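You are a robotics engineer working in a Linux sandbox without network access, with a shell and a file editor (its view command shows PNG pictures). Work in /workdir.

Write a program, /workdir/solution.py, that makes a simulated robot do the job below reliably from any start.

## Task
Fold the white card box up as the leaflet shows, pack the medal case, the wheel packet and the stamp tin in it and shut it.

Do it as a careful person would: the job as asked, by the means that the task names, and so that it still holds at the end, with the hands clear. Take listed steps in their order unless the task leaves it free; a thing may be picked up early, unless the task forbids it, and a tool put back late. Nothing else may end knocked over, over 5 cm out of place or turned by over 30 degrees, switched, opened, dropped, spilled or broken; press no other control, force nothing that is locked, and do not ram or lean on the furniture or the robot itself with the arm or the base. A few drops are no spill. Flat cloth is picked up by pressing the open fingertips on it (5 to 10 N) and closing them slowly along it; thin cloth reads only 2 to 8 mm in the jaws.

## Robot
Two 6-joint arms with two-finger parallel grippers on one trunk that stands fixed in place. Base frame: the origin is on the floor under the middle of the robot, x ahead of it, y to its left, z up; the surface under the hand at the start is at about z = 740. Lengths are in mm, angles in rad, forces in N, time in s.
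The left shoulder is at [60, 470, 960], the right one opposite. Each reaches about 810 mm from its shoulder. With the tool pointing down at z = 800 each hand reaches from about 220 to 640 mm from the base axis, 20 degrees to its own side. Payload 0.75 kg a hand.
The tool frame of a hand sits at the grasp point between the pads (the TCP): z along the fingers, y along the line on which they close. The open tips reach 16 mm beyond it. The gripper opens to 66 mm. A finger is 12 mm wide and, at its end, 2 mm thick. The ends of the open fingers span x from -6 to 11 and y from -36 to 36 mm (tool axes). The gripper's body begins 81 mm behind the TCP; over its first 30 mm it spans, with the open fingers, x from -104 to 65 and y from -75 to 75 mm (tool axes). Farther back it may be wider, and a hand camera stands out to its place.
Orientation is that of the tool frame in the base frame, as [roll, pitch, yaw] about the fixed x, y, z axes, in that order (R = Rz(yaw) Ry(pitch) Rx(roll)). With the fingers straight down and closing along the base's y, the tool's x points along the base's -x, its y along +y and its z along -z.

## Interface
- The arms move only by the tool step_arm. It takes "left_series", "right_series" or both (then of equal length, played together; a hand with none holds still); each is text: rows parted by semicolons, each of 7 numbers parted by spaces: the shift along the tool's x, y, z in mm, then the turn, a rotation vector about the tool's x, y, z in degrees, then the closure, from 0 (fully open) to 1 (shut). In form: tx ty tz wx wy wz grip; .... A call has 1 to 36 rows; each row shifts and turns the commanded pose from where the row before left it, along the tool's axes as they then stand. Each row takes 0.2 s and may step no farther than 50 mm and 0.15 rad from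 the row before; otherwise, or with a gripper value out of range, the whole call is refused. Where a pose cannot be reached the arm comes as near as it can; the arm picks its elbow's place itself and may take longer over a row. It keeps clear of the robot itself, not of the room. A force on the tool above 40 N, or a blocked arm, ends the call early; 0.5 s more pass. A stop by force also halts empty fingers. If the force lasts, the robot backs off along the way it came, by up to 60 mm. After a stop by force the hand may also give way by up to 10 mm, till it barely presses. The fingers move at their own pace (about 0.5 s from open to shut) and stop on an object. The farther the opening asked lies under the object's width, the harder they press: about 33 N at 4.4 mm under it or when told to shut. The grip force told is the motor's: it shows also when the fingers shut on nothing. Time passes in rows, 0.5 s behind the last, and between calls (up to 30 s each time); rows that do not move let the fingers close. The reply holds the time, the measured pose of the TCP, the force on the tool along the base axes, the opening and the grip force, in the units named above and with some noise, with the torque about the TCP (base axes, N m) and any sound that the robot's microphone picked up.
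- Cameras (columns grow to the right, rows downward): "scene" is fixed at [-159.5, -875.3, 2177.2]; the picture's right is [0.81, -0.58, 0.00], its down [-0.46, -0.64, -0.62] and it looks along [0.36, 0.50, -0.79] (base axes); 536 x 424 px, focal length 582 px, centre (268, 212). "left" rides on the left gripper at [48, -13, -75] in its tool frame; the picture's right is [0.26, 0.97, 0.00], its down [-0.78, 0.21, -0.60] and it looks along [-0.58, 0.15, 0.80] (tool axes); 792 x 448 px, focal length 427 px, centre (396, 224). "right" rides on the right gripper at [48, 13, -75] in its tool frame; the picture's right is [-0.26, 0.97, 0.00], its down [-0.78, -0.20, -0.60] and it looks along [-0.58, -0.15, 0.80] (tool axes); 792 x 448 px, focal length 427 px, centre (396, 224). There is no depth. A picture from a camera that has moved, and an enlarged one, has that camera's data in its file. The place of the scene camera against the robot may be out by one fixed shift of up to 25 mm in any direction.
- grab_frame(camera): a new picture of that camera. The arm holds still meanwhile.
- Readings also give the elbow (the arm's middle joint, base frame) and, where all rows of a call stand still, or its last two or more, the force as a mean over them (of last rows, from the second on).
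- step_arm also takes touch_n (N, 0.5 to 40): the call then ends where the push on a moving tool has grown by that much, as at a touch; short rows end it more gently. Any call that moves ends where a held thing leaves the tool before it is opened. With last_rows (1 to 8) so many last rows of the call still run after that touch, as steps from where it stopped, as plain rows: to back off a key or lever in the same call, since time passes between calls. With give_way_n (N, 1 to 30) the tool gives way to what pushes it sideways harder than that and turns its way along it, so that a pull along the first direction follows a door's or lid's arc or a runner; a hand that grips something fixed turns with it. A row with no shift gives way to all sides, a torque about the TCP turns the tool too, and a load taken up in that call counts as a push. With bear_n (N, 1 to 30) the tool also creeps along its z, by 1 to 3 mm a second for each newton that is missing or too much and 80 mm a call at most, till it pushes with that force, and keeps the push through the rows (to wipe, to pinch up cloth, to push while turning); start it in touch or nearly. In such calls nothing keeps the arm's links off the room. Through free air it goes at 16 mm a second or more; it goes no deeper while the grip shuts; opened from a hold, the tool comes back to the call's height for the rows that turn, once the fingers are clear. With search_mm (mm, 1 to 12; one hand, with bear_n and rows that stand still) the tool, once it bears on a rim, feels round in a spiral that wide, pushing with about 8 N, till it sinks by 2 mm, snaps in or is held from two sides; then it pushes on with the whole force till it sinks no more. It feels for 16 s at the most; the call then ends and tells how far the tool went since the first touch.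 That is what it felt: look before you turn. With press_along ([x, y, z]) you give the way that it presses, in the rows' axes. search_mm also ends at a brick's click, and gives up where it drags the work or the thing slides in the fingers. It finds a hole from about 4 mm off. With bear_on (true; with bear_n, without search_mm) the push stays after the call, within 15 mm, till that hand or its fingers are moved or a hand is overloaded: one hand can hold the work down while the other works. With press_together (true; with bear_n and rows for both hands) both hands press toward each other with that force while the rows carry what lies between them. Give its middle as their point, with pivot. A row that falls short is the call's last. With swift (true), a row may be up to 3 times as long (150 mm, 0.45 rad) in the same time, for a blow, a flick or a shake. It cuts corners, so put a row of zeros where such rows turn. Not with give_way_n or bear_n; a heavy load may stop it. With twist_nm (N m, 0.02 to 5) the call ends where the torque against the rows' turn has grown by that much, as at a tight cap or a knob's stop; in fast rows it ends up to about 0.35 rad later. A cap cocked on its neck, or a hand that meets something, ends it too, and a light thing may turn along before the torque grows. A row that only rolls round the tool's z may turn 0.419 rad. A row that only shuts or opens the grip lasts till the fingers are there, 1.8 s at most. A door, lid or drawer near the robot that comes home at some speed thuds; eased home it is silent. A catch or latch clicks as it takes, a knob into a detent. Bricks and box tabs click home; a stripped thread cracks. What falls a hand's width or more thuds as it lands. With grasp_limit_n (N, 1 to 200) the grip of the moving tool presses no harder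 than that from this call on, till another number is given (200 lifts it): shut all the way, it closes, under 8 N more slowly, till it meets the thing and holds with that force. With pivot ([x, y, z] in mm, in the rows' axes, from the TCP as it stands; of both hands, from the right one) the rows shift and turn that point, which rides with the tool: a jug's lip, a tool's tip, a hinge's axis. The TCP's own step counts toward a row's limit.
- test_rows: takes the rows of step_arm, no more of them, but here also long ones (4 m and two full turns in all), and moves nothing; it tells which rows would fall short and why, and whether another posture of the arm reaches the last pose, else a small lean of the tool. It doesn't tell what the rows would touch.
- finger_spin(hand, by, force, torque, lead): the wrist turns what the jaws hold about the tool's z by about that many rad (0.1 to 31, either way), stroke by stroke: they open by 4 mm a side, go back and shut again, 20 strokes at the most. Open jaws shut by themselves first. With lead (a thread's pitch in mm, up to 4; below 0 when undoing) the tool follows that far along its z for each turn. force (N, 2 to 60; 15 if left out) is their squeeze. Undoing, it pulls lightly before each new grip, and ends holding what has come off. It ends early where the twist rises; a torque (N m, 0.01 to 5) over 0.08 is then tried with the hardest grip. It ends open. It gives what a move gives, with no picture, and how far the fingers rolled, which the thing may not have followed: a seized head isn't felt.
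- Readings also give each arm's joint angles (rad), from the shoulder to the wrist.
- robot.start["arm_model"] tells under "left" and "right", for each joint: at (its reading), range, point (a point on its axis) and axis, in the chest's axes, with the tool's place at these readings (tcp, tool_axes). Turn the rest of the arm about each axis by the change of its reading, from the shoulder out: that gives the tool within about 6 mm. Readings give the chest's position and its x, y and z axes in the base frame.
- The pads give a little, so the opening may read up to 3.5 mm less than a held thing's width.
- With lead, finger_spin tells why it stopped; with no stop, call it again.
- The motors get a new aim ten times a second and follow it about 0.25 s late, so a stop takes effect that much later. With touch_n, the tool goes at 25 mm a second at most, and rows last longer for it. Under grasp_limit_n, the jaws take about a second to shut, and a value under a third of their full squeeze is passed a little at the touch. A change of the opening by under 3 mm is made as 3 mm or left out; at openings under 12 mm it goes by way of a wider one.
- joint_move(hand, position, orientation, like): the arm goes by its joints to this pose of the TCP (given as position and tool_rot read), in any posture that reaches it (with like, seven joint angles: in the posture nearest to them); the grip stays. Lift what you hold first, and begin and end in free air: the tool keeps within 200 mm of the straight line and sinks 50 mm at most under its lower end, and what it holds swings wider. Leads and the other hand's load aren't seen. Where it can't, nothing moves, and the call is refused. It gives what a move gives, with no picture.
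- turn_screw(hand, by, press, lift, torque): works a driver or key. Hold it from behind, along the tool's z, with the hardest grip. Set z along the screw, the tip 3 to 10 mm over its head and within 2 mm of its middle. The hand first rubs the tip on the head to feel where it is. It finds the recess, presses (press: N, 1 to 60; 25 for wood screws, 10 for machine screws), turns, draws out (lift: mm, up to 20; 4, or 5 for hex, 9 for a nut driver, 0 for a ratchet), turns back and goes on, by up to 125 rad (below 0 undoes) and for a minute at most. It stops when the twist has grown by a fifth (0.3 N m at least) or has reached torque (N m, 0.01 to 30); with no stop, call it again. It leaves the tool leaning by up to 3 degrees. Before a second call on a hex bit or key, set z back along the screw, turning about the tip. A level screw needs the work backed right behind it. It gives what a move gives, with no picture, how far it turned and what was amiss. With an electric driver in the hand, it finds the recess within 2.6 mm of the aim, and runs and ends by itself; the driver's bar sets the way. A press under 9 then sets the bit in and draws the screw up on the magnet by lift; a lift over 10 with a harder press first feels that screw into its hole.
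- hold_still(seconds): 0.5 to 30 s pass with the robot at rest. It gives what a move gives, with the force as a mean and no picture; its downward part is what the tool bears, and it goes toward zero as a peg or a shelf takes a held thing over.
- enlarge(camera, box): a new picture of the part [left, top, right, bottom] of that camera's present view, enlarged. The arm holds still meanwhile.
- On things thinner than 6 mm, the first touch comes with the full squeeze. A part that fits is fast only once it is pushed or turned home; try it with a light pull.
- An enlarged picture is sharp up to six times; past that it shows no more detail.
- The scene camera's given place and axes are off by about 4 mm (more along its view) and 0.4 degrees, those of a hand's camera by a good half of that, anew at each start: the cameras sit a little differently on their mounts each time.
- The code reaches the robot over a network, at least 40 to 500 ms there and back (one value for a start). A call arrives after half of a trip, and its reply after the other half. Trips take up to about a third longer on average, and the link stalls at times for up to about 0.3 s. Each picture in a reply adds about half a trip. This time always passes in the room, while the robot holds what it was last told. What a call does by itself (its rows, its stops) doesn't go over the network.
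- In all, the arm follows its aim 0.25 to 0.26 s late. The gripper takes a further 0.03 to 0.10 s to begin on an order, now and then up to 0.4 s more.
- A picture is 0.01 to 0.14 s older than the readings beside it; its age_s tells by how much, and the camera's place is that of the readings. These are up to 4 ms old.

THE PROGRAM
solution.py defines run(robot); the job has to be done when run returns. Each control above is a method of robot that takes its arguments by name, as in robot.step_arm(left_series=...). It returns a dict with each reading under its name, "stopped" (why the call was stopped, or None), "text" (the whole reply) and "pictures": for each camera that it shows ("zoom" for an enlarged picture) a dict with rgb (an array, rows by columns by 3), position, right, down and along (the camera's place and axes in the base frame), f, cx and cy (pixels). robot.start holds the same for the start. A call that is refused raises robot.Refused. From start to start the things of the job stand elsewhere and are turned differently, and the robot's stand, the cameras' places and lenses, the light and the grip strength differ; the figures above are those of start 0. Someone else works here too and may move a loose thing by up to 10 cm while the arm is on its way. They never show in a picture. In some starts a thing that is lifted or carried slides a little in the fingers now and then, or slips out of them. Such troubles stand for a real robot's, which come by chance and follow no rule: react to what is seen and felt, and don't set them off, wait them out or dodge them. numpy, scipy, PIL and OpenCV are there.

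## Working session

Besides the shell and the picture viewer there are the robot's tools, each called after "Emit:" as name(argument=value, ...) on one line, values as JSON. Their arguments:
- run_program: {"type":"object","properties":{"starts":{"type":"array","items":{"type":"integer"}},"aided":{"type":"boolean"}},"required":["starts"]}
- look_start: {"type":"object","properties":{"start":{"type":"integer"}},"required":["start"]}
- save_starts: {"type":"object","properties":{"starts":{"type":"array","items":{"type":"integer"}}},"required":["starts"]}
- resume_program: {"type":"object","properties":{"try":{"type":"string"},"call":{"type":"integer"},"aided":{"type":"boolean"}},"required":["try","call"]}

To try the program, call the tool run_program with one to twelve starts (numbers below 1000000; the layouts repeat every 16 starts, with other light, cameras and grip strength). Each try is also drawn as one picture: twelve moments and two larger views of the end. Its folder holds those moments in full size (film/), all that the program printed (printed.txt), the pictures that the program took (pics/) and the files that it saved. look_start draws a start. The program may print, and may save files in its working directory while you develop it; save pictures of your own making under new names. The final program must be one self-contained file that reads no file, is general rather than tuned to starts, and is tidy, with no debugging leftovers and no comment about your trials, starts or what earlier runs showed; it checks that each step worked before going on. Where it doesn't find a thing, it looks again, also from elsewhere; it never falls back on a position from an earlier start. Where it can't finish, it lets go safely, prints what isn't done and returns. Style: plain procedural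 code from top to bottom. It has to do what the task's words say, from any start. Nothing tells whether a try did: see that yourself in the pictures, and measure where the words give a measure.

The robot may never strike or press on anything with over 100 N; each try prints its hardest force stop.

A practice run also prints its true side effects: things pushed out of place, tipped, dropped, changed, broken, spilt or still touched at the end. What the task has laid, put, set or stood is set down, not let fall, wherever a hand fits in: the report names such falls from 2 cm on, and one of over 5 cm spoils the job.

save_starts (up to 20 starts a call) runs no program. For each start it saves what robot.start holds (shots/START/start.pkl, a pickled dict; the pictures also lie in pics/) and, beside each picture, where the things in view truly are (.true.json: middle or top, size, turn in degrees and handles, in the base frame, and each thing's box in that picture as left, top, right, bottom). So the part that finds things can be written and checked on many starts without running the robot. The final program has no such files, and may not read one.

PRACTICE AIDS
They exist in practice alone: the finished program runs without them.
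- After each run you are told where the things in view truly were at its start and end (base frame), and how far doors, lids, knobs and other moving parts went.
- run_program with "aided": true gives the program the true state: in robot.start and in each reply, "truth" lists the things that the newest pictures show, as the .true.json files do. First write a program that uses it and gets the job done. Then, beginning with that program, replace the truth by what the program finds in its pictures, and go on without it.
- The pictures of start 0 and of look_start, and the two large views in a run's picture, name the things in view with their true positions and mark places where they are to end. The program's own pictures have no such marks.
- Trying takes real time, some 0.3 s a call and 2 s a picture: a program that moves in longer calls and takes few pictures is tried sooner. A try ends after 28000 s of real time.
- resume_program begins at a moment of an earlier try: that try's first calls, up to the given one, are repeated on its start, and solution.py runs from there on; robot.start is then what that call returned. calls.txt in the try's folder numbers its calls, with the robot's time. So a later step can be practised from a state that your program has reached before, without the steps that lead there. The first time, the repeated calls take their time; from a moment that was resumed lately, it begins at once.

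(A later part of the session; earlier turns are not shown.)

```bash
cd /workdir; sed -n 321,328p dev/old/x_earroll_074.py; for r in 062 065 066 067 070; do d=$(ls -d runs/${r}*); echo "== $d"; awk '/^def run\(robot\)/{f=1} f' $d/solution.py | cut -c1-420; cut -c1-260 $d/printed.txt | head -24; done
```

```text
def ear_roll(F,s,top=105):
    sg='+' if s>0 else '-'; ear,side='front ear'+sg,'side'+sg
    def P(r,b,e,a,op=0,back=0): return pinch({'tilt':b,'lid':b,ear:e,side:a},ear,(116*s,-118),Y,r,op,back=back)
    r,_=best(F,(1,-1),lambda r:[({},P(r,13,10,0,60,50)),({},P(r,13,10,0,60))]+[({},P(r,22,0,a)) for a in(0,35,70,top)],NAMES)
    go(F,P(r,22,10,0,60,70)); move(F,P(r,13,10,0,60,50)); trim(F); move(F,P(r,13,10,0,60)); snap(220); move(F,P(r,13,10,0)); o=opn(F)
    for a in(0,15,30,60,top):
        move(F,*[P(r,22,0,c) for c in np.linspace(max(0,a-30),a,3)[1:]],step=5); o+=' %d:%s %s'%(a,ff(side,ear,'lid'),err(F))
    snap(220); still(12); move(F,*[P(r,b,0,a) for b,a in((22,90),(20,75),(17,60))],step=5); move(F,P(r,17,0,60,30)); move(F,P(r,17,0,60,30,70)); print(o,'rest',ff(side,ear,'lid'))
== runs/062_start15
def run(robot):
    load(robot); P,H='left','right'; LID=['lid','flap','wing+','wing-']; A=('back','lid','flap'); name='wing-'
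    def st(r,op=0): return [({name:a},pinch({name:a},name,(-110,242),-Y,r,op)) for a in range(0,151,15)]
    r,sw=best(P,(1,-1),st,LID); press(H,[(0,40),(0,60)],sw)
    go(P,pinch({},name,(-110,242),-Y,r,60,back=70)); trim(P); move(P,st(r,60)[0][1]); move(P,st(r)[0][1]); print(opn(P))
    for k in(1,2,3,4,6,8,10): move(P,*[p for _,p in st(r)[k-1:k+1]],step=5); print(k*15,ff(name,*A),err(P),opn(P),'Tz %.2f'%(pose_now(P)[1][:,2]@state['reply'][P+'_ft_torque']))
    still(20); move(P,*[p for _,p in st(r)[:5:-1]]); move(P,st(r,30)[6][1]); move(P,pinch({name:90},name,(-110,242),-Y,r,30,back=90)); print(ff(name,*A),true_box()); save('b')
    unpress(H); cheat(); save('c'); snap(170,(0,80,0))
  plan left 1.4 -1
  hold 0.5 [ 0. 40.  0.]
1.8/30N
15 13/16/28/26 [ 0.1 -1.4  0.8] 1.8/30N Tz 0.27
30 28/15/28/26 [-0.2 -0.9  0.1] 1.8/30N Tz 0.18
45 42/16/28/22 [-0.7 -0.8  0.3] 1.8/30N Tz 0.16
60 57/18/25/10 [-0.7 -1.4  2. ] 1.8/30N Tz 0.19
90 88/16/28/-6 [-1.1 -1.5  0.9] 1.8/30N Tz 0.09
120 114/16/25/-28 [-3.   1.4 -1.2] 2.0/30N Tz 0.48
150 130/18/16/-29 [-10.    0.3  -4.1] 4.4/30N Tz 1.04
78/14/20/-3 (array([428., -70.]), 5.0)
saved b 1286.8
  box [429. -75.] 5 back=14 back ear+=87 back ear-=85 flap=-3 front=89 front ear+=90 front ear-=90 inner=90 lid=20 side+=90 side-=89 top=89 wing+=93 wing-=78
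saved c 1296.0
== runs/065_start15
def run(robot):
    load(robot); B,F='left','right'; state['goods']={'stamp tin':vec(388,-324,-.655)}
    pack('stamp tin'); cheat(); save('a')
    b,l=state['folds']['back'],state['folds']['lid']
    o,sw=best(F,[(t,r) for t in(30,35,40,45) for r in(1,-1)],lambda o:[({},corner_pinch(*o,30,60))]+[({'back':90,'lid':a},corner_pinch(*o)) for a in(20,34)],list(W)+['front ear+','front ear-'])
    go(F,corner_pinch(*o,36,90)); move(F,corner_pinch(*o,36,40)); trim(F); move(F,corner_pinch(*o,36)); move(F,corner_pinch(*o)); print(opn(F)); state['cp']=o
    way=[(b,l,150,60,0),(20,30,143,62,0),(30,45,140,62,0),(40,55,140,60,0)]
    r,sw=best(B,(1,-1),lambda r:[({},lid_tip(*w,r,8)) for w in way]+[({},back_tip(bb,t,r)) for bb,t in((90,72),(90,25))],LID+['back ear+','back ear-']); state['r']=r
    go(B,lid_tip(b,l,210,60,0,r,-20)); move(B,lid_tip(b,l,175,60,0,r,14)); trim(B)
    move(B,lid_tip(*way[0],r,14),lid_tip(*way[1],r,8),*[lid_tip(*w,r) for w in way[2:]],step=5); peek('up',B,F)
    move(B,lid_tip(20,35,130,65,0,r,5),lid_tip(15,30,125,65,0,r,10),step=5); peek('rest',B,F); save('b')
    move(B,lid_tip(25,35,90,70,30,r),lid_tip(45,35,65,72,60,r),step=4); peek('mid',B,F)
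    move(B,back_tip(70,72,r,3),step=4); peek('b70',B,F)
    move(B,back_tip(90,70,r,5),step=4); peek('b90',B,F); snap(110,(0,0,40)); save('c')
    for t in(58,48):
        move(B,back_tip(90,t,r,4,dn=2),step=3); peek('t%d'%t,B,F); snap(110,(0,0,40))
    save('d')
stamp tin right 0 (0, 0, 0)
45.4/9N
[-0.7  0.   3. ] 45.4/10N
  box [429. -75.] 5 back=14 back ear+=87 back ear-=85 flap=63 front=89 front ear+=90 front ear-=90 inner=90 lid=9 side+=90 side-=89 top=89 wing+=93 wing-=78
saved a 1490.5
  plan right 15.7 (35, -1)
8.4/30N
  plan left 3.1 1
up 29/65/63 93/78 90/89 [ 2.6  4.3 -3.1] [ 0.3 -1.4 -0.3] [430. -71. 741.] 4.0 0
rest 10/32/63 93/78 90/89 [ 0.  -0.4 -0.8] [ 0.3 -1.3 -0.3] [430. -71. 741.] 4.0 0
saved b 1527.8
mid 28/57/63 93/77 ?/89 [ 3.7  3.4 -1.6] [ 0.3 -1.3 -0.3] [430. -71. 741.] 4.0 0
b70 64/43/63 93/77 90/89 [13.4  4.5  8.8] [ 1.2 -2.8 -0.2] [431. -73. 741.] 4.0 0
b90 90/30/63 93/75 90/89 [ 5.5 -3.5 11.1] [ 1.3 -2.9 -0.2] [431. -73. 741.] 4.0 0
saved c 1540.2
t58 90/30/63 93/74 90/89 [ 1.2 -2.4 11.7] [ 1.4 -3.  -0.2] [432. -73. 741.] 4.0 0
t48 88/44/63 93/42 90/89 [ 1.9 -2.4 10.1] [ 2.1 -3.4 -0.2] [433. -73. 741.] 3.0 0
saved d 1545.6
== runs/066_start15
def run(robot):
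    load(robot); B,F='left','right'; r=state['r']; o=state['cp']
    still(25); move(B,back_tip(90,70,r),back_tip(70,72,r),back_tip(50,74,r),step=4); p=back_tip(50,74,r); move(B,(p[0]+vec(0,50,10),*p[1:])); peek('rest',B); trim(B)
    move(F,corner_pinch(*o,36)); move(F,corner_pinch(*o,36,60)); go(F,front_tip(-130,90,45,1)); move(F,front_tip(-92,42,45,1)); trim(F); move(F,front_tip(-83,42,45,1)); peek('stop',F); save('a')
    move(B,back_tip(50,74,r),back_tip(70,72,r,2),step=4); peek('b70',B,F)
    both(4,**{B:[back_tip(90,68,r,4)],F:[front_tip(-83,42,45,1,3)]}); peek('b90',B,F)
    for t in(55,46,37,28):
        move(B,back_tip(90,t,r,4,dn=2),step=3); peek('t%d'%t,B,F); snap(110,(0,0,40))
    save('b')
rest 50/40/63 93/74 90/89 [ 1.5  0.7 -0.6] [432. -73. 741.] 4.0 0
stop 49/40/63 93/74 90/89 [ 1.7 -2.   0.2] [432. -72. 741.] 4.0 0
saved a 1586.1
b70 72/43/63 ?/74 90/89 [ 1.7 -2.6  4. ] [ 1.7 -1.9  0.2] [432. -72. 741.] 5.0 0
b90 ?/41/63 ?/74 ?/89 [ 0.6 -1.3  2.4] [1.1 0.6 0.8] [431. -70. 741.] 5.0 0
t55 ?/41/63 ?/74 ?/89 [-3.5 -1.3 -0.4] [1.1 0.6 0.8] [431. -70. 741.] 5.0 0
t46 91/42/63 93/74 90/89 [4.1 1.3 6.2] [ 4.1 -3.4  0.5] [438. -74. 741.] 4.0 0
t37 91/42/63 93/74 90/89 [11.6  1.5 13.5] [ 8.  -9.7  0.5] [446. -80. 741.] 3.0 0
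t28 91/42/63 93/74 90/89 [17.8  2.1 22.1] [ 10.4 -14.1  -0. ] [452. -84. 741.] 3.0 0
saved b 1602.1
== runs/067_start15
def run(robot):
    load(robot); B,F='left','right'
    state['folds'].update(back=0,lid=0); over('wing-',[152],[(-112,y) for y in(195,215,240)],[vec(x,y,0) for x in(0,30,-20) for y in(150,170)],2,low=70)
    state['folds'].update(back=0,lid=0); over('flap',[168],[(x,314) for x in(0,-30,30)],[vec(x,y,0) for x in(0,) for y in(150,170)],3,low=70); save('a')
    b,l=state['folds']['back'],state['folds']['lid']
    o,sw=best(F,[(t,r) for t in(30,35,40,45) for r in(1,-1)],lambda o:[({},corner_pinch(*o,30,60))]+[({'back':90,'lid':a},corner_pinch(*o)) for a in(20,34)],list(W)+['front ear+','front ear-'])
    go(F,corner_pinch(*o,36,90)); move(F,corner_pinch(*o,36,40)); trim(F); move(F,corner_pinch(*o,36)); move(F,corner_pinch(*o)); print(opn(F)); state['cp']=o
    way=[(b,l,150,60,0),(15,25,143,62,0),(22,40,140,62,0),(28,52,140,60,0)]
    r=1; state['r']=r
    go(B,lid_tip(b,l,210,60,0,r,-30)); move(B,lid_tip(b,l,175,60,0,r,12)); trim(B)
    move(B,lid_tip(*way[0],r,12),lid_tip(*way[1],r,8),*[lid_tip(*w,r) for w in way[2:]],step=5); peek('up',B,F)
    move(B,lid_tip(30,40,70,65,0,r),lid_tip(45,30,10,65,0,r),step=4); peek('mid',B,F)
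    move(B,back_tip(50,62,r,op=0),back_tip(70,60,r,3,op=0),step=4); peek('b70',B,F)
    move(B,back_tip(90,60,r,5,op=0),step=4); peek('b90',B,F); save('b')
    still(25); move(B,back_tip(90,60,r,op=0),back_tip(70,60,r,op=0),back_tip(40,60,r,op=0),step=4); peek('rest',B); trim(B)
    move(F,corner_pinch(*o,36)); move(F,corner_pinch(*o,36,60)); go(F,front_tip(-130,90,45,1)); move(F,front_tip(-92,42,45,1)); trim(F); move(F,front_tip(-83,42,45,1))
    both(4,**{B:[back_tip(65,60,r,2,op=0),back_tip(90,58,r,4,op=0)],F:[front_tip(-83,42,45,1,3)]}); peek('b90',B,F); save('c')
    for t in(56,46,37,28):
        move(B,back_tip(90,t,r,4,dn=2),step=3); peek('t%d'%t,B,F)
    snap(110,(0,0,40)); save('d')
    for t in(20,13,8):
        move(B,back_tip(90,t,r,4,dn=4),step=3); peek('t%d'%t,B,F); snap(110,(0,0,40))
    save('e')
wing- cost 15.4 right (-112, 215) [ 0.59  0.34 -0.73] [ 30. 170.   0.] [ 0.17  0.   -0.98] 1.3
   102:102/0 127:118/0 152:144/0 rest 86/0 (array([428., -71.]), 5.0)
  box [429. -75.] 5 back ear+=87 back ear-=85 flap=63 front=89 front ear+=90 front ear-=90 inner=90 lid=5 side+=90 side-=89 top=89 wing+=93 wing-=86
flap cost 14.0 left (30, 314) [-0.13 -0.22 -0.97] [  0. 150.   0.] [ 0.37  0.21 -0.91] 0.8
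   97:96/0 132:133/0 168:166/0 rest 98/0 (array([428., -71.]), 5.0)
  box [429. -75.] 5 back ear+=87 back ear-=85 flap=98 front=89 front ear+=90 front ear-=90 inner=90 lid=5 side+=90 side-=89 top=89 wing+=93 wing-=86
saved a 1626.5
  plan right 20.2 (35, 1)
8.4/30N
  !stop t=1643 stopped in row 7 (left hand): the force on the tool passed its limit at 46 N (the readings are from after the stop); the commanded pose is now the measured one [('l', array([-8,  4, 18]))]
  !stop t=1645 stopped in row 9 (left hand): the force on the tool passed its limit at 47 N (the readings are from after the stop); the commanded pose is now the measured one [('l', array([ 0, -1,  1]))]
up 3/6/98 93/86 90/89 [-0. -0. -0.] [-0.2  1.1  1.3] [428. -68. 742.] 5.0 0
mid 3/5/98 93/86 90/89 [ 4.7 -1.5  7.3] [0.5 0.3 1.3] [429. -69. 742.] 5.0 0
b70 2/5/98 93/86 90/89 [-2.7 -6.1 10.8] [0.5 0.3 1.3] [429. -69. 742.] 5.0 0
b90 2/5/98 93/86 90/89 [-7.7 -9.  11.8] [0.5 0.3 1.3] [429. -69. 742.] 5.0 0
saved b 1663.7
rest 0/4/98 93/86 90/89 [ 4.  -1.5  8.4] [429. -69. 742.] 5.0 0
b90 2/5/? 93/86 90/89 [-7.1 -6.6  2.2] [-1.2  8.2  3.8] [428. -62. 741.] 5.0 0
saved c 1707.1
t56 2/5/98 ?/86 90/89 [-10.6  -5.5  -2.3] [-1.3  8.2  3.8] [428. -62. 741.] 5.0 0
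t46 2/5/98 ?/86 90/89 [-9.2 -5.1 -0.5] [-1.3  8.3  3.8] [428. -62. 741.] 5.0 0
t37 2/5/98 ?/86 90/89 [-8.7 -5.  -2.1] [-1.3  8.3  3.8] [428. -62. 741.] 5.0 0
t28 2/5/98 ?/86 90/89 [-7.9 -3.6 -3.8] [-1.3  8.3  3.8] [428. -62. 741.] 5.0 0
saved d 1716.8
== runs/070_start15
def run(robot):
    load(robot); B,F='left','right'
    state['folds'].update(back=0,lid=0); over('wing-',[158],[(-112,y) for y in(195,215,240)],[vec(x,y,0) for x in(0,30,-20) for y in(150,170)],2,low=70)
    b,l=2,5
    o,sw=best(F,[(t,r) for t in(30,35,40,45) for r in(1,-1)],lambda o:[({},corner_pinch(*o,30,60))]+[({'back':90,'lid':a},corner_pinch(*o)) for a in(20,)],list(W)+['front ear+','front ear-'])
    go(F,corner_pinch(*o,36,90)); move(F,corner_pinch(*o,36,40)); trim(F); move(F,corner_pinch(*o,36)); move(F,corner_pinch(*o)); print(opn(F)); state['cp']=o
    way=[(b,l),(15,15),(30,22),(45,25)]
    r,sw=best(B,(1,-1),lambda r:[({},wing_pinch(*w,r)) for w in way],LID,sw)
    go(B,wing_pinch(b,l,r,36,90)); move(B,wing_pinch(b,l,r,36,45)); trim(B); move(B,wing_pinch(b,l,r,36)); move(B,wing_pinch(b,l,r)); print(opn(B))
    move(B,*[wing_pinch(*w,r) for w in way],step=6); still(20)
    move(B,wing_pinch(27,15,r),step=6); move(B,wing_pinch(27,15,r,36)); peek('rest',B); move(B,wing_pinch(27,15,r,36,70)); peek('rest',B); b,l=[truth()[1].get(k,15) for k in A[:2]]
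    way=[(b,l,140,65,0),(35,30,120,65,0),(42,40,90,62,0)]
    r=1; state['r']=r
    go(B,lid_tip(b,l,260,60,0,r,-30)); move(B,lid_tip(b,l,190,65,0,r,20)); trim(B)
    move(B,lid_tip(*way[0],r,15),lid_tip(*way[1],r,3),*[lid_tip(*w,r) for w in way[2:]],step=5)
    move(B,lid_tip(50,30,10,62,0,r),back_tip(55,62,r,op=0),back_tip(70,60,r,3,op=0),back_tip(90,60,r,5,op=0),step=4); peek('b90',B,F); save('b')
    if truth()[1].get('back',90)<60: return
    still(25); move(B,back_tip(90,60,r,op=0),back_tip(70,60,r,op=0),back_tip(40,60,r,op=0),step=4); peek('rest',B); trim(B)
    move(F,corner_pinch(*o,36)); move(F,corner_pinch(*o,36,60)); go(F,front_tip(-130,90,45,1)); move(F,front_tip(-92,42,45,1)); trim(F); move(F,front_tip(-83,42,45,1))
    both(4,**{B:[back_tip(65,60,r,2,op=0),back_tip(90,58,r,4,op=0)],F:[front_tip(-83,42,45,1,3)]}); save('c')
    for t in(56,40): move(B,back_tip(90,t,r,4,dn=2),step=3)
    peek('t%d'%t,B,F); save('d')
    both(3,**{B:[back_tip(90,40,r,1,dn=2)],F:[front_tip(-88,42,45,1),front_tip(-105,56,32,1)]}); move(B,back_tip(90,31,r,1,dn=2),step=3); peek('free',B,F)
    both(3,**{B:[back_tip(90,31,r,4,dn=2)],F:[front_tip(-70,56,30,1,4)]}); peek('flap',B,F); snap(110,(0,0,40))
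    move(B,back_tip(90,20,r,4,dn=5),step=3); peek('t20',B,F); snap(110,(0,0,40)); save('e')
    both(3,**{B:[back_tip(90,20,r,1,dn=5)],F:[front_tip(-80,62,30,1),front_tip(-95,70,35,1)]}); peek('off',B,F)
    move(B,back_tip(90,8,r,1,dn=8),step=3); peek('t8',B,F); snap(110,(0,0,40)); save('f')
    move(B,back_tip(90,40,r,0),step=3); peek('open',B,F); still(20); peek('wait'); snap(110,(0,0,40))
wing- cost 15.7 right (-112, 215) [ 0.59  0.34 -0.73] [ 30. 170.   0.] [ 0.17  0.   -0.98] 1.5
   104:100/0 131:120/0 158:152/0 rest 91/0 (array([429., -71.]), 5.0)
  box [429. -75.] 5 back ear+=87 back ear-=85 flap=63 front=89 front ear+=90 front ear-=90 inner=90 lid=5 side+=90 side-=89 top=89 wing+=93 wing-=91
  plan right 0.5 (35, -1)
8.4/30N
  plan left 7.5 -1
1.8/30N
rest 10/9/63 93/90 90/89 [-0.6 -0.1  2.1] [428. -71. 741.] 5.0 0
rest 10/9/63 ?/90 90/89 [-0.6  1.   1.8] [428. -71. 741.] 5.0 0
b90 79/15/62 ?/90 90/89 [13.3  2.7 11. ] [-0.3 -6.2 -3.3] [433. -76. 741.] 4.0 0
saved b 1642.2
rest 50/14/? 93/90 90/89 [ 1.   0.6 -1. ] [433. -76. 741.] 5.0 0
saved c 1688.5
t40 91/15/62 ?/90 90/89 [33.1 25.2  0.1] [ 11.9 -17.7  -3.3] [452. -82. 757.] 0.0 11
saved d 1693.9
free 91/15/62 ?/90 90/89 [15.2 16.3 -5.9] [  5.8 -16.5  -4.9] [ 441. -108.  756.] 6.0 2
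flap 91/15/62 ?/90 90/89 [25.6 24.6 -6.5] [ 20.6 -42.5  -8.5] [453. -98. 754.] 7.0 2
t20 91/30/62 ?/90 90/89 [36.3 35.8 -6.5] [ 16.5 -35.2  -8.5] [456. -94. 748.] 1.0 3
saved e 1704.8
off 91/31/62 ?/90 90/89 [23.2 25.2 -9.6] [  8.8 -21.2  -4.1] [ 448. -112.  756.] 3.0 10
t8 91/26/62 ?/90 90/89 [28.9 21.4  3.4] [ 12.5 -27.7  -4.4] [ 453. -118.  756.] 3.0 10
saved f 1710.7
open 91/20/62 ?/90 90/89 [17.6 14.9 -3.2] [  7.3 -20.7  -4.4] [ 444. -104.  769.] 5.0 0
wait 91/20/62 ?/90 90/89 [ 444. -104.  769.] 5.0 0
```

```bash
cd /workdir; for r in 072 073 049 050; do d=$(ls -d runs/${r}*); echo "== $d"; awk '/^def run\(robot\)/{f=1} f' $d/solution.py | cut -c1-330; cut -c1-200 $d/printed.txt | head -22; done; cut -c1-160 runs/071*/printed.txt
```

```text
== runs/072_start0
def run(robot):
    load(robot); cheat(); flip=abs(state['box'][2])>1.5; B,F=('right','left') if flip else ('left','right'); m=-1 if flip else 1
    slide2(vec(405,-115*m,np.pi*flip),B,F); cheat(); save('a')
    pry(B,F,-m); cheat(); save('b')
    if state['folds'].get('lid',25)<10: return
    for name,s in(('side+',1),('side-',-1)):
        state['folds'].setdefault('lid',25); wedge(name,50,B,F,[(x*s,y) for x in(-50,-10) for y in(152,165)]); cheat()
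    save('c')
  box [442. -84.] 19 
  slide left 0
  slide right 0
   [-2.6  0.3 -0.8] [-1.2 -5.8  0.6]
  (side+~1)  box [ 428. -109.] 9 
saved a 147.7
pry 0 2
  dn [-0.9  2.1 -0.5] in [ 1.2 -1.   0.2] 4:3 [ 1.5 -1.3 -1.8] 10:9 [ 1.5 -0.8 -2. ] 20:19 [ 1.9 -0.8 -1.6] 34:33 [ 2.  -0.9 -0.1] 48:46 [ 2.1  1.3 -1.9] 46
  (side+~1)  box [ 428. -109.] 9 lid=20
saved b 203.3
left side+ inf 1 False (array([-50., 165.,   0.]), array([ 0.21,  0.37, -0.91]))
  tilt 12/-3 9
Traceback (most recent call last):
  File "solution.py", line 1216, in run
    state['folds'].setdefault('lid',25); wedge(name,50,B,F,[(x*s,y) for x in(-50,-10) for y in(152,165)]); cheat()
                                         ~~~~~^^^^^^^^^^^^^^^^^^^^^^^^^^^^^^^^^^^^^^^^^^^^^^^^^^^^^^^^^^^
  File "solution.py", line 1206, in wedge
    go(F,pose(T,0,0,12,80)); move(F,pose(T,0,0,12)); trim(F); o='  '
== runs/073_start0
def run(robot):
    load(robot); cheat(); flip=abs(state['box'][2])>1.5; B,F=('right','left') if flip else ('left','right'); m=-1 if flip else 1
    pry(B,F,-m,top=66); state['folds']['lid']=30; cheat()
    if state['folds']['lid']<10: return
    carry(vec(405,-115*m,np.pi*flip),B); cheat(); save('b')
    for name,s in(('side+',1),('side-',-1)):
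        wedge(name,50,B,F,[(x*s,y) for x in(-50,-10) for y in(152,165)]); cheat()
    save('c')
  box [442. -84.] 19 
pry 1 2
  dn [-0.1  0.5 -0.8] in [ 0.9 -0.6 -0.8] 4:3 [ 1.4 -1.2 -3.1] 10:10 [ 1.6 -0.9 -1.3] 20:19 [ 1.5 -0.4 -2.6] 34:35 [ 1.9 -2.4  1.2] 66:66 [ 8.1  3.  -8.9] 66
  box [442. -84.] 19 lid=31 wing-=1
  plan left 3.7 -1
  carry 1.7/33N
  (side+~1)  box [ 402. -117.] 0 lid=31 wing-=1
saved b 197.7
right side+ 11 0 [ 0.    0.71 -0.71] (array([-50., 152.,   0.]), array([ 0.09, -0.15, -0.98]))
  tilt 18/-2 15
   0:0/14 [ 7.3 -6.5  2.9] 15:0/17 [ 6.5 -7.4  3.9] 30:0/20 [ 7.1 -8.5  4.9] 45:0/23 [ 10.  -11.6   4.9] 60:1/24 [ 15.3 -17.    5. ]
  box [ 390. -122.] -5 back=-2 front ear+=1 lid=24 wing-=1
right side- 39 1 [ 0.  0. -1.] (array([ 10., 165.,   0.]), array([-0.  , -0.17, -0.98]))
  tilt 14/-2 11
   0:0/14 [-0.2 -0.3  0.2] 15:0/14 [ 6.9 -0.3  1.4] 30:0/14 [13.1 -1.2  2.5] 45:0/14 [11.5 -1.   2.4] 60:0/14 [11.6 -1.2  3.9]
  box [ 390. -122.] -5 back=-2 front ear+=1 lid=14 wing-=1
saved c 295.1
== runs/049_start15
def run(robot):
    load(robot); P,H='right','left'
    e=raise_front(); save('c')
    log=lambda:ff(*W)+' '+ff(*E)+' '+opn(P)
    e=follow(P,[low(-83,27,52,66,3)]+[tuck(psi,z0,0,3) for psi,z0 in((-25,26),(-10,26),(5,25),(20,24),(35,23),(48,22))],12,.5,extra=e,log=log)
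    save('d'); p=tuck(48,22,0,3)
    move(P,(p[0],p[1],14,p[3]+e)); still(1); print(ff(*W),ff(*E),err(P),opn(P),boxF(P))
    move(P,low(-83,18,0,14,1,-4),step=3); print(ff(*W),ff(*E),err(P),opn(P))
    p=low(-83,18,0,14,1,-4); move(P,(p[0],p[1],0,p[3]))
    still(1); print(ff(*W),err(P),opn(P)); take_view(P); save('e')
dn [ 1.  -0.6 -1.5] in [ 0.7 -0.5 -0.6] 2/72/1 24/72/1
67/72/1 85/81/86/86 [ 1.7 -1.6 -2. ]
32/72/1 85/81/84/86 [-0.6  0.8 -0.8]
saved b 750.3
    35/72/1 85/81/84/86 [ 3.3 -3.8 -1.2] [0.  0.1 0.2]
    40/72/1 85/81/84/86 [ 2.2 -2.8 -5.1] [-1.1  0.5  1.4]
    56/72/1 85/81/84/86 [ 0.3 -1.4 -2.1] [-3.   0.2  4.1]
    63/72/1 84/81/85/86 [ 0.2 -3.3 -2.6] [-3.3  0.7  4.9]
    74/72/1 84/81/87/86 [-0.2 -2.3 -1.1] [-3.1  1.8  5.4]
    88/68/1 84/81/96/102 [1.1 0.4 4.6] [-2.5  2.9  5.1]
    91/66/1 84/82/100/106 [ 1.9 -1.3  4.8] [-2.   3.7  3.1]
saved c 760.2
    91/66/1 84/82/100/106 66.0/0N [ 0.9 -1.8  1.6] [-1.2  4.6  1.1]
    91/66/1 84/82/100/106 54.8/1N [-0.2 -1.8 -0.6] [-0.6  5.3  0.2]
    91/68/10 85/83/100/107 52.4/1N [ 2.1 -1.6  1.6] [-0.1  5.8  0. ]
    91/80/7 88/87/100/108 48.8/2N [ 2.4 -1.4  2.9] [-0.2  6.  -0.5]
    91/88/11 90/92/100/108 43.6/3N [ 2.6 -1.5  3.9] [-0.1  6.4 -1.6]
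    91/87/15 90/92/100/107 41.2/12N [3.4 0.5 9.4] [ 0.2  7.  -3.2]
    91/72/44 90/92/101/104 37.2/15N [3.6 1.4 9.8] [ 1.5  8.  -7.3]
saved d 771.2
90/98/58 91/91/90/90 [ 5.4 -7.4 -1.2] 18.8/27N [ -8 -14  15]
90/98/58 91/91/90/90 [5.1 0.9 4.5] 19.2/28N
== runs/050_start15
def run(robot):
    load(robot); P,H='right','left'
    def mid(y,z,t,op,fz=0): return at(vec(0,y,z)-3.5*tool(t)[:,0],tool(t),op,fz*UP)
    def rep(tag): print(tag,ff(*W),ff(*E),np.round(tipb(P),1),opn(P),boxF(P),truth()[0] and truth()[0]['tilt'])
    rep('start')
    for k in range(2):
        move(P,mid(-75,20,0,28),step=3); rep('open')
        move(P,mid(-79,17,-14,30,-2),step=3); rep('back')
        move(P,mid(-79,17,-14,0,-2)); still(.5); rep('shut')
        for t in(-8,-2,4,10):
            move(P,mid(-77+t/4,17,t,0,-2),step=2); rep(t)
    take_view(P); save('e')
start 90/98/58 91/91/90/90 [  8.5 -75.1  22.5] 19.0/28N [-7 -7  9] 0
open 90/98/51 91/91/90/90 [  4.9 -72.9  21.5] 25.6/3N [0 0 2] 0
back 90/98/58 91/91/90/90 [  2.9 -75.3  17.4] 28.8/2N [-12  -9   6] 0
shut 91/70/102 91/90/92/92 [  4.1 -79.7  18.1] 17.2/23N [ 4  3 12] 0
-8 90/72/108 91/90/90/90 [  4.5 -81.2  17.8] 9.6/20N [13  8  1] 0
-2 90/72/108 91/90/90/90 [  4.4 -80.5  17.4] 8.4/29N [12  6  0] 0
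4 90/72/108 91/90/90/90 [  4.4 -80.4  17.3] 8.6/30N [11  5  1] 0
10 90/71/108 91/90/90/90 [  4.6 -79.5  16.9] 10.6/30N [13  5  2] 0
  !t=793 heard: click, click
open 89/83/96 90/89/90/90 [  3.9 -75.5  19.6] 27.6/0N [-12  -7   3] 0
back 89/83/96 90/89/90/90 [  2.  -80.2  13.1] 30.6/0N [-12 -10   3] 0
shut 90/84/97 90/89/90/90 [  3.  -82.7  13.5] 12.8/30N [-10  -7   4] 0
-8 90/84/97 90/89/90/90 [  3.  -81.1  13.1] 9.4/30N [14  8 -1] 0
-2 90/84/97 90/89/90/90 [  3.3 -81.   12.9] 8.4/30N [15  8 -3] 0
4 90/84/97 90/89/90/90 [  3.1 -80.7  12.9] 8.6/30N [13  7 -2] 0
10 89/82/97 90/89/90/90 [  3.1 -79.5  12.7] 10.6/30N [14  6 -4] 0
saved e 803.5
rest 39/14/62 93/90 ?/89 [0.9 1.5 1.1] [433. -76. 741.] 5.0 0
saved c 1689.2
b70 67/21/62 93/90 90/89 [-0.7  1.2 -1.7] [ 1.1 -1.4 -0.8] [433. -71. 741.] 5.0 0
b90 ?/33/62 ?/90 90/89 [-3.3 -0.4 -5.2] [-0.9  3.4 -1.2] [432. -67. 741.] 5.0 0
l60 ?/66/62 ?/90 ?/89 [-3.   2.3 -7.2] [-0.8  3.4 -1.2] [432. -67. 741.] 5.0 0
saved d 1699.5
free 90/74/62 ?/90 ?/89 [-1.1  1.8 -5.9] [ 2.3 -0.8 -1. ] [433. -68. 741.] 5.0 0
flap ?/72/109 ?/90 ?/89 [-4.  -2.1 -4. ] [-3.3  4.3 -2. ] [432. -71. 741.] 5.0 0
l81 90/78/110 93/90 90/89 [-3.1 -1.9  1.3] [-1.8  2.2 -3. ] [433. -72. 741.] 5.0 0
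saved e 1709.8
off 87/91/88 93/90 90/89 [-3.6  0.3 -7.2] [ 0.2  0.5 -0.3] [433. -72. 741.] 5.0 0
l92 91/92/88 93/90 90/90 [-3.5 -0.3 -1.3] [ 0.2  0.5 -0.2] [433. -71. 741.] 5.0 0
saved f 1715.3
open 88/95/85 93/90 90/90 [ 0.3  1.8 -1.1] [ 0.2  0.5 -0.2] [433. -71. 741.] 5.0 0
wait 88/95/85 93/90 90/90 [433. -71. 741.] 5.0 0
```

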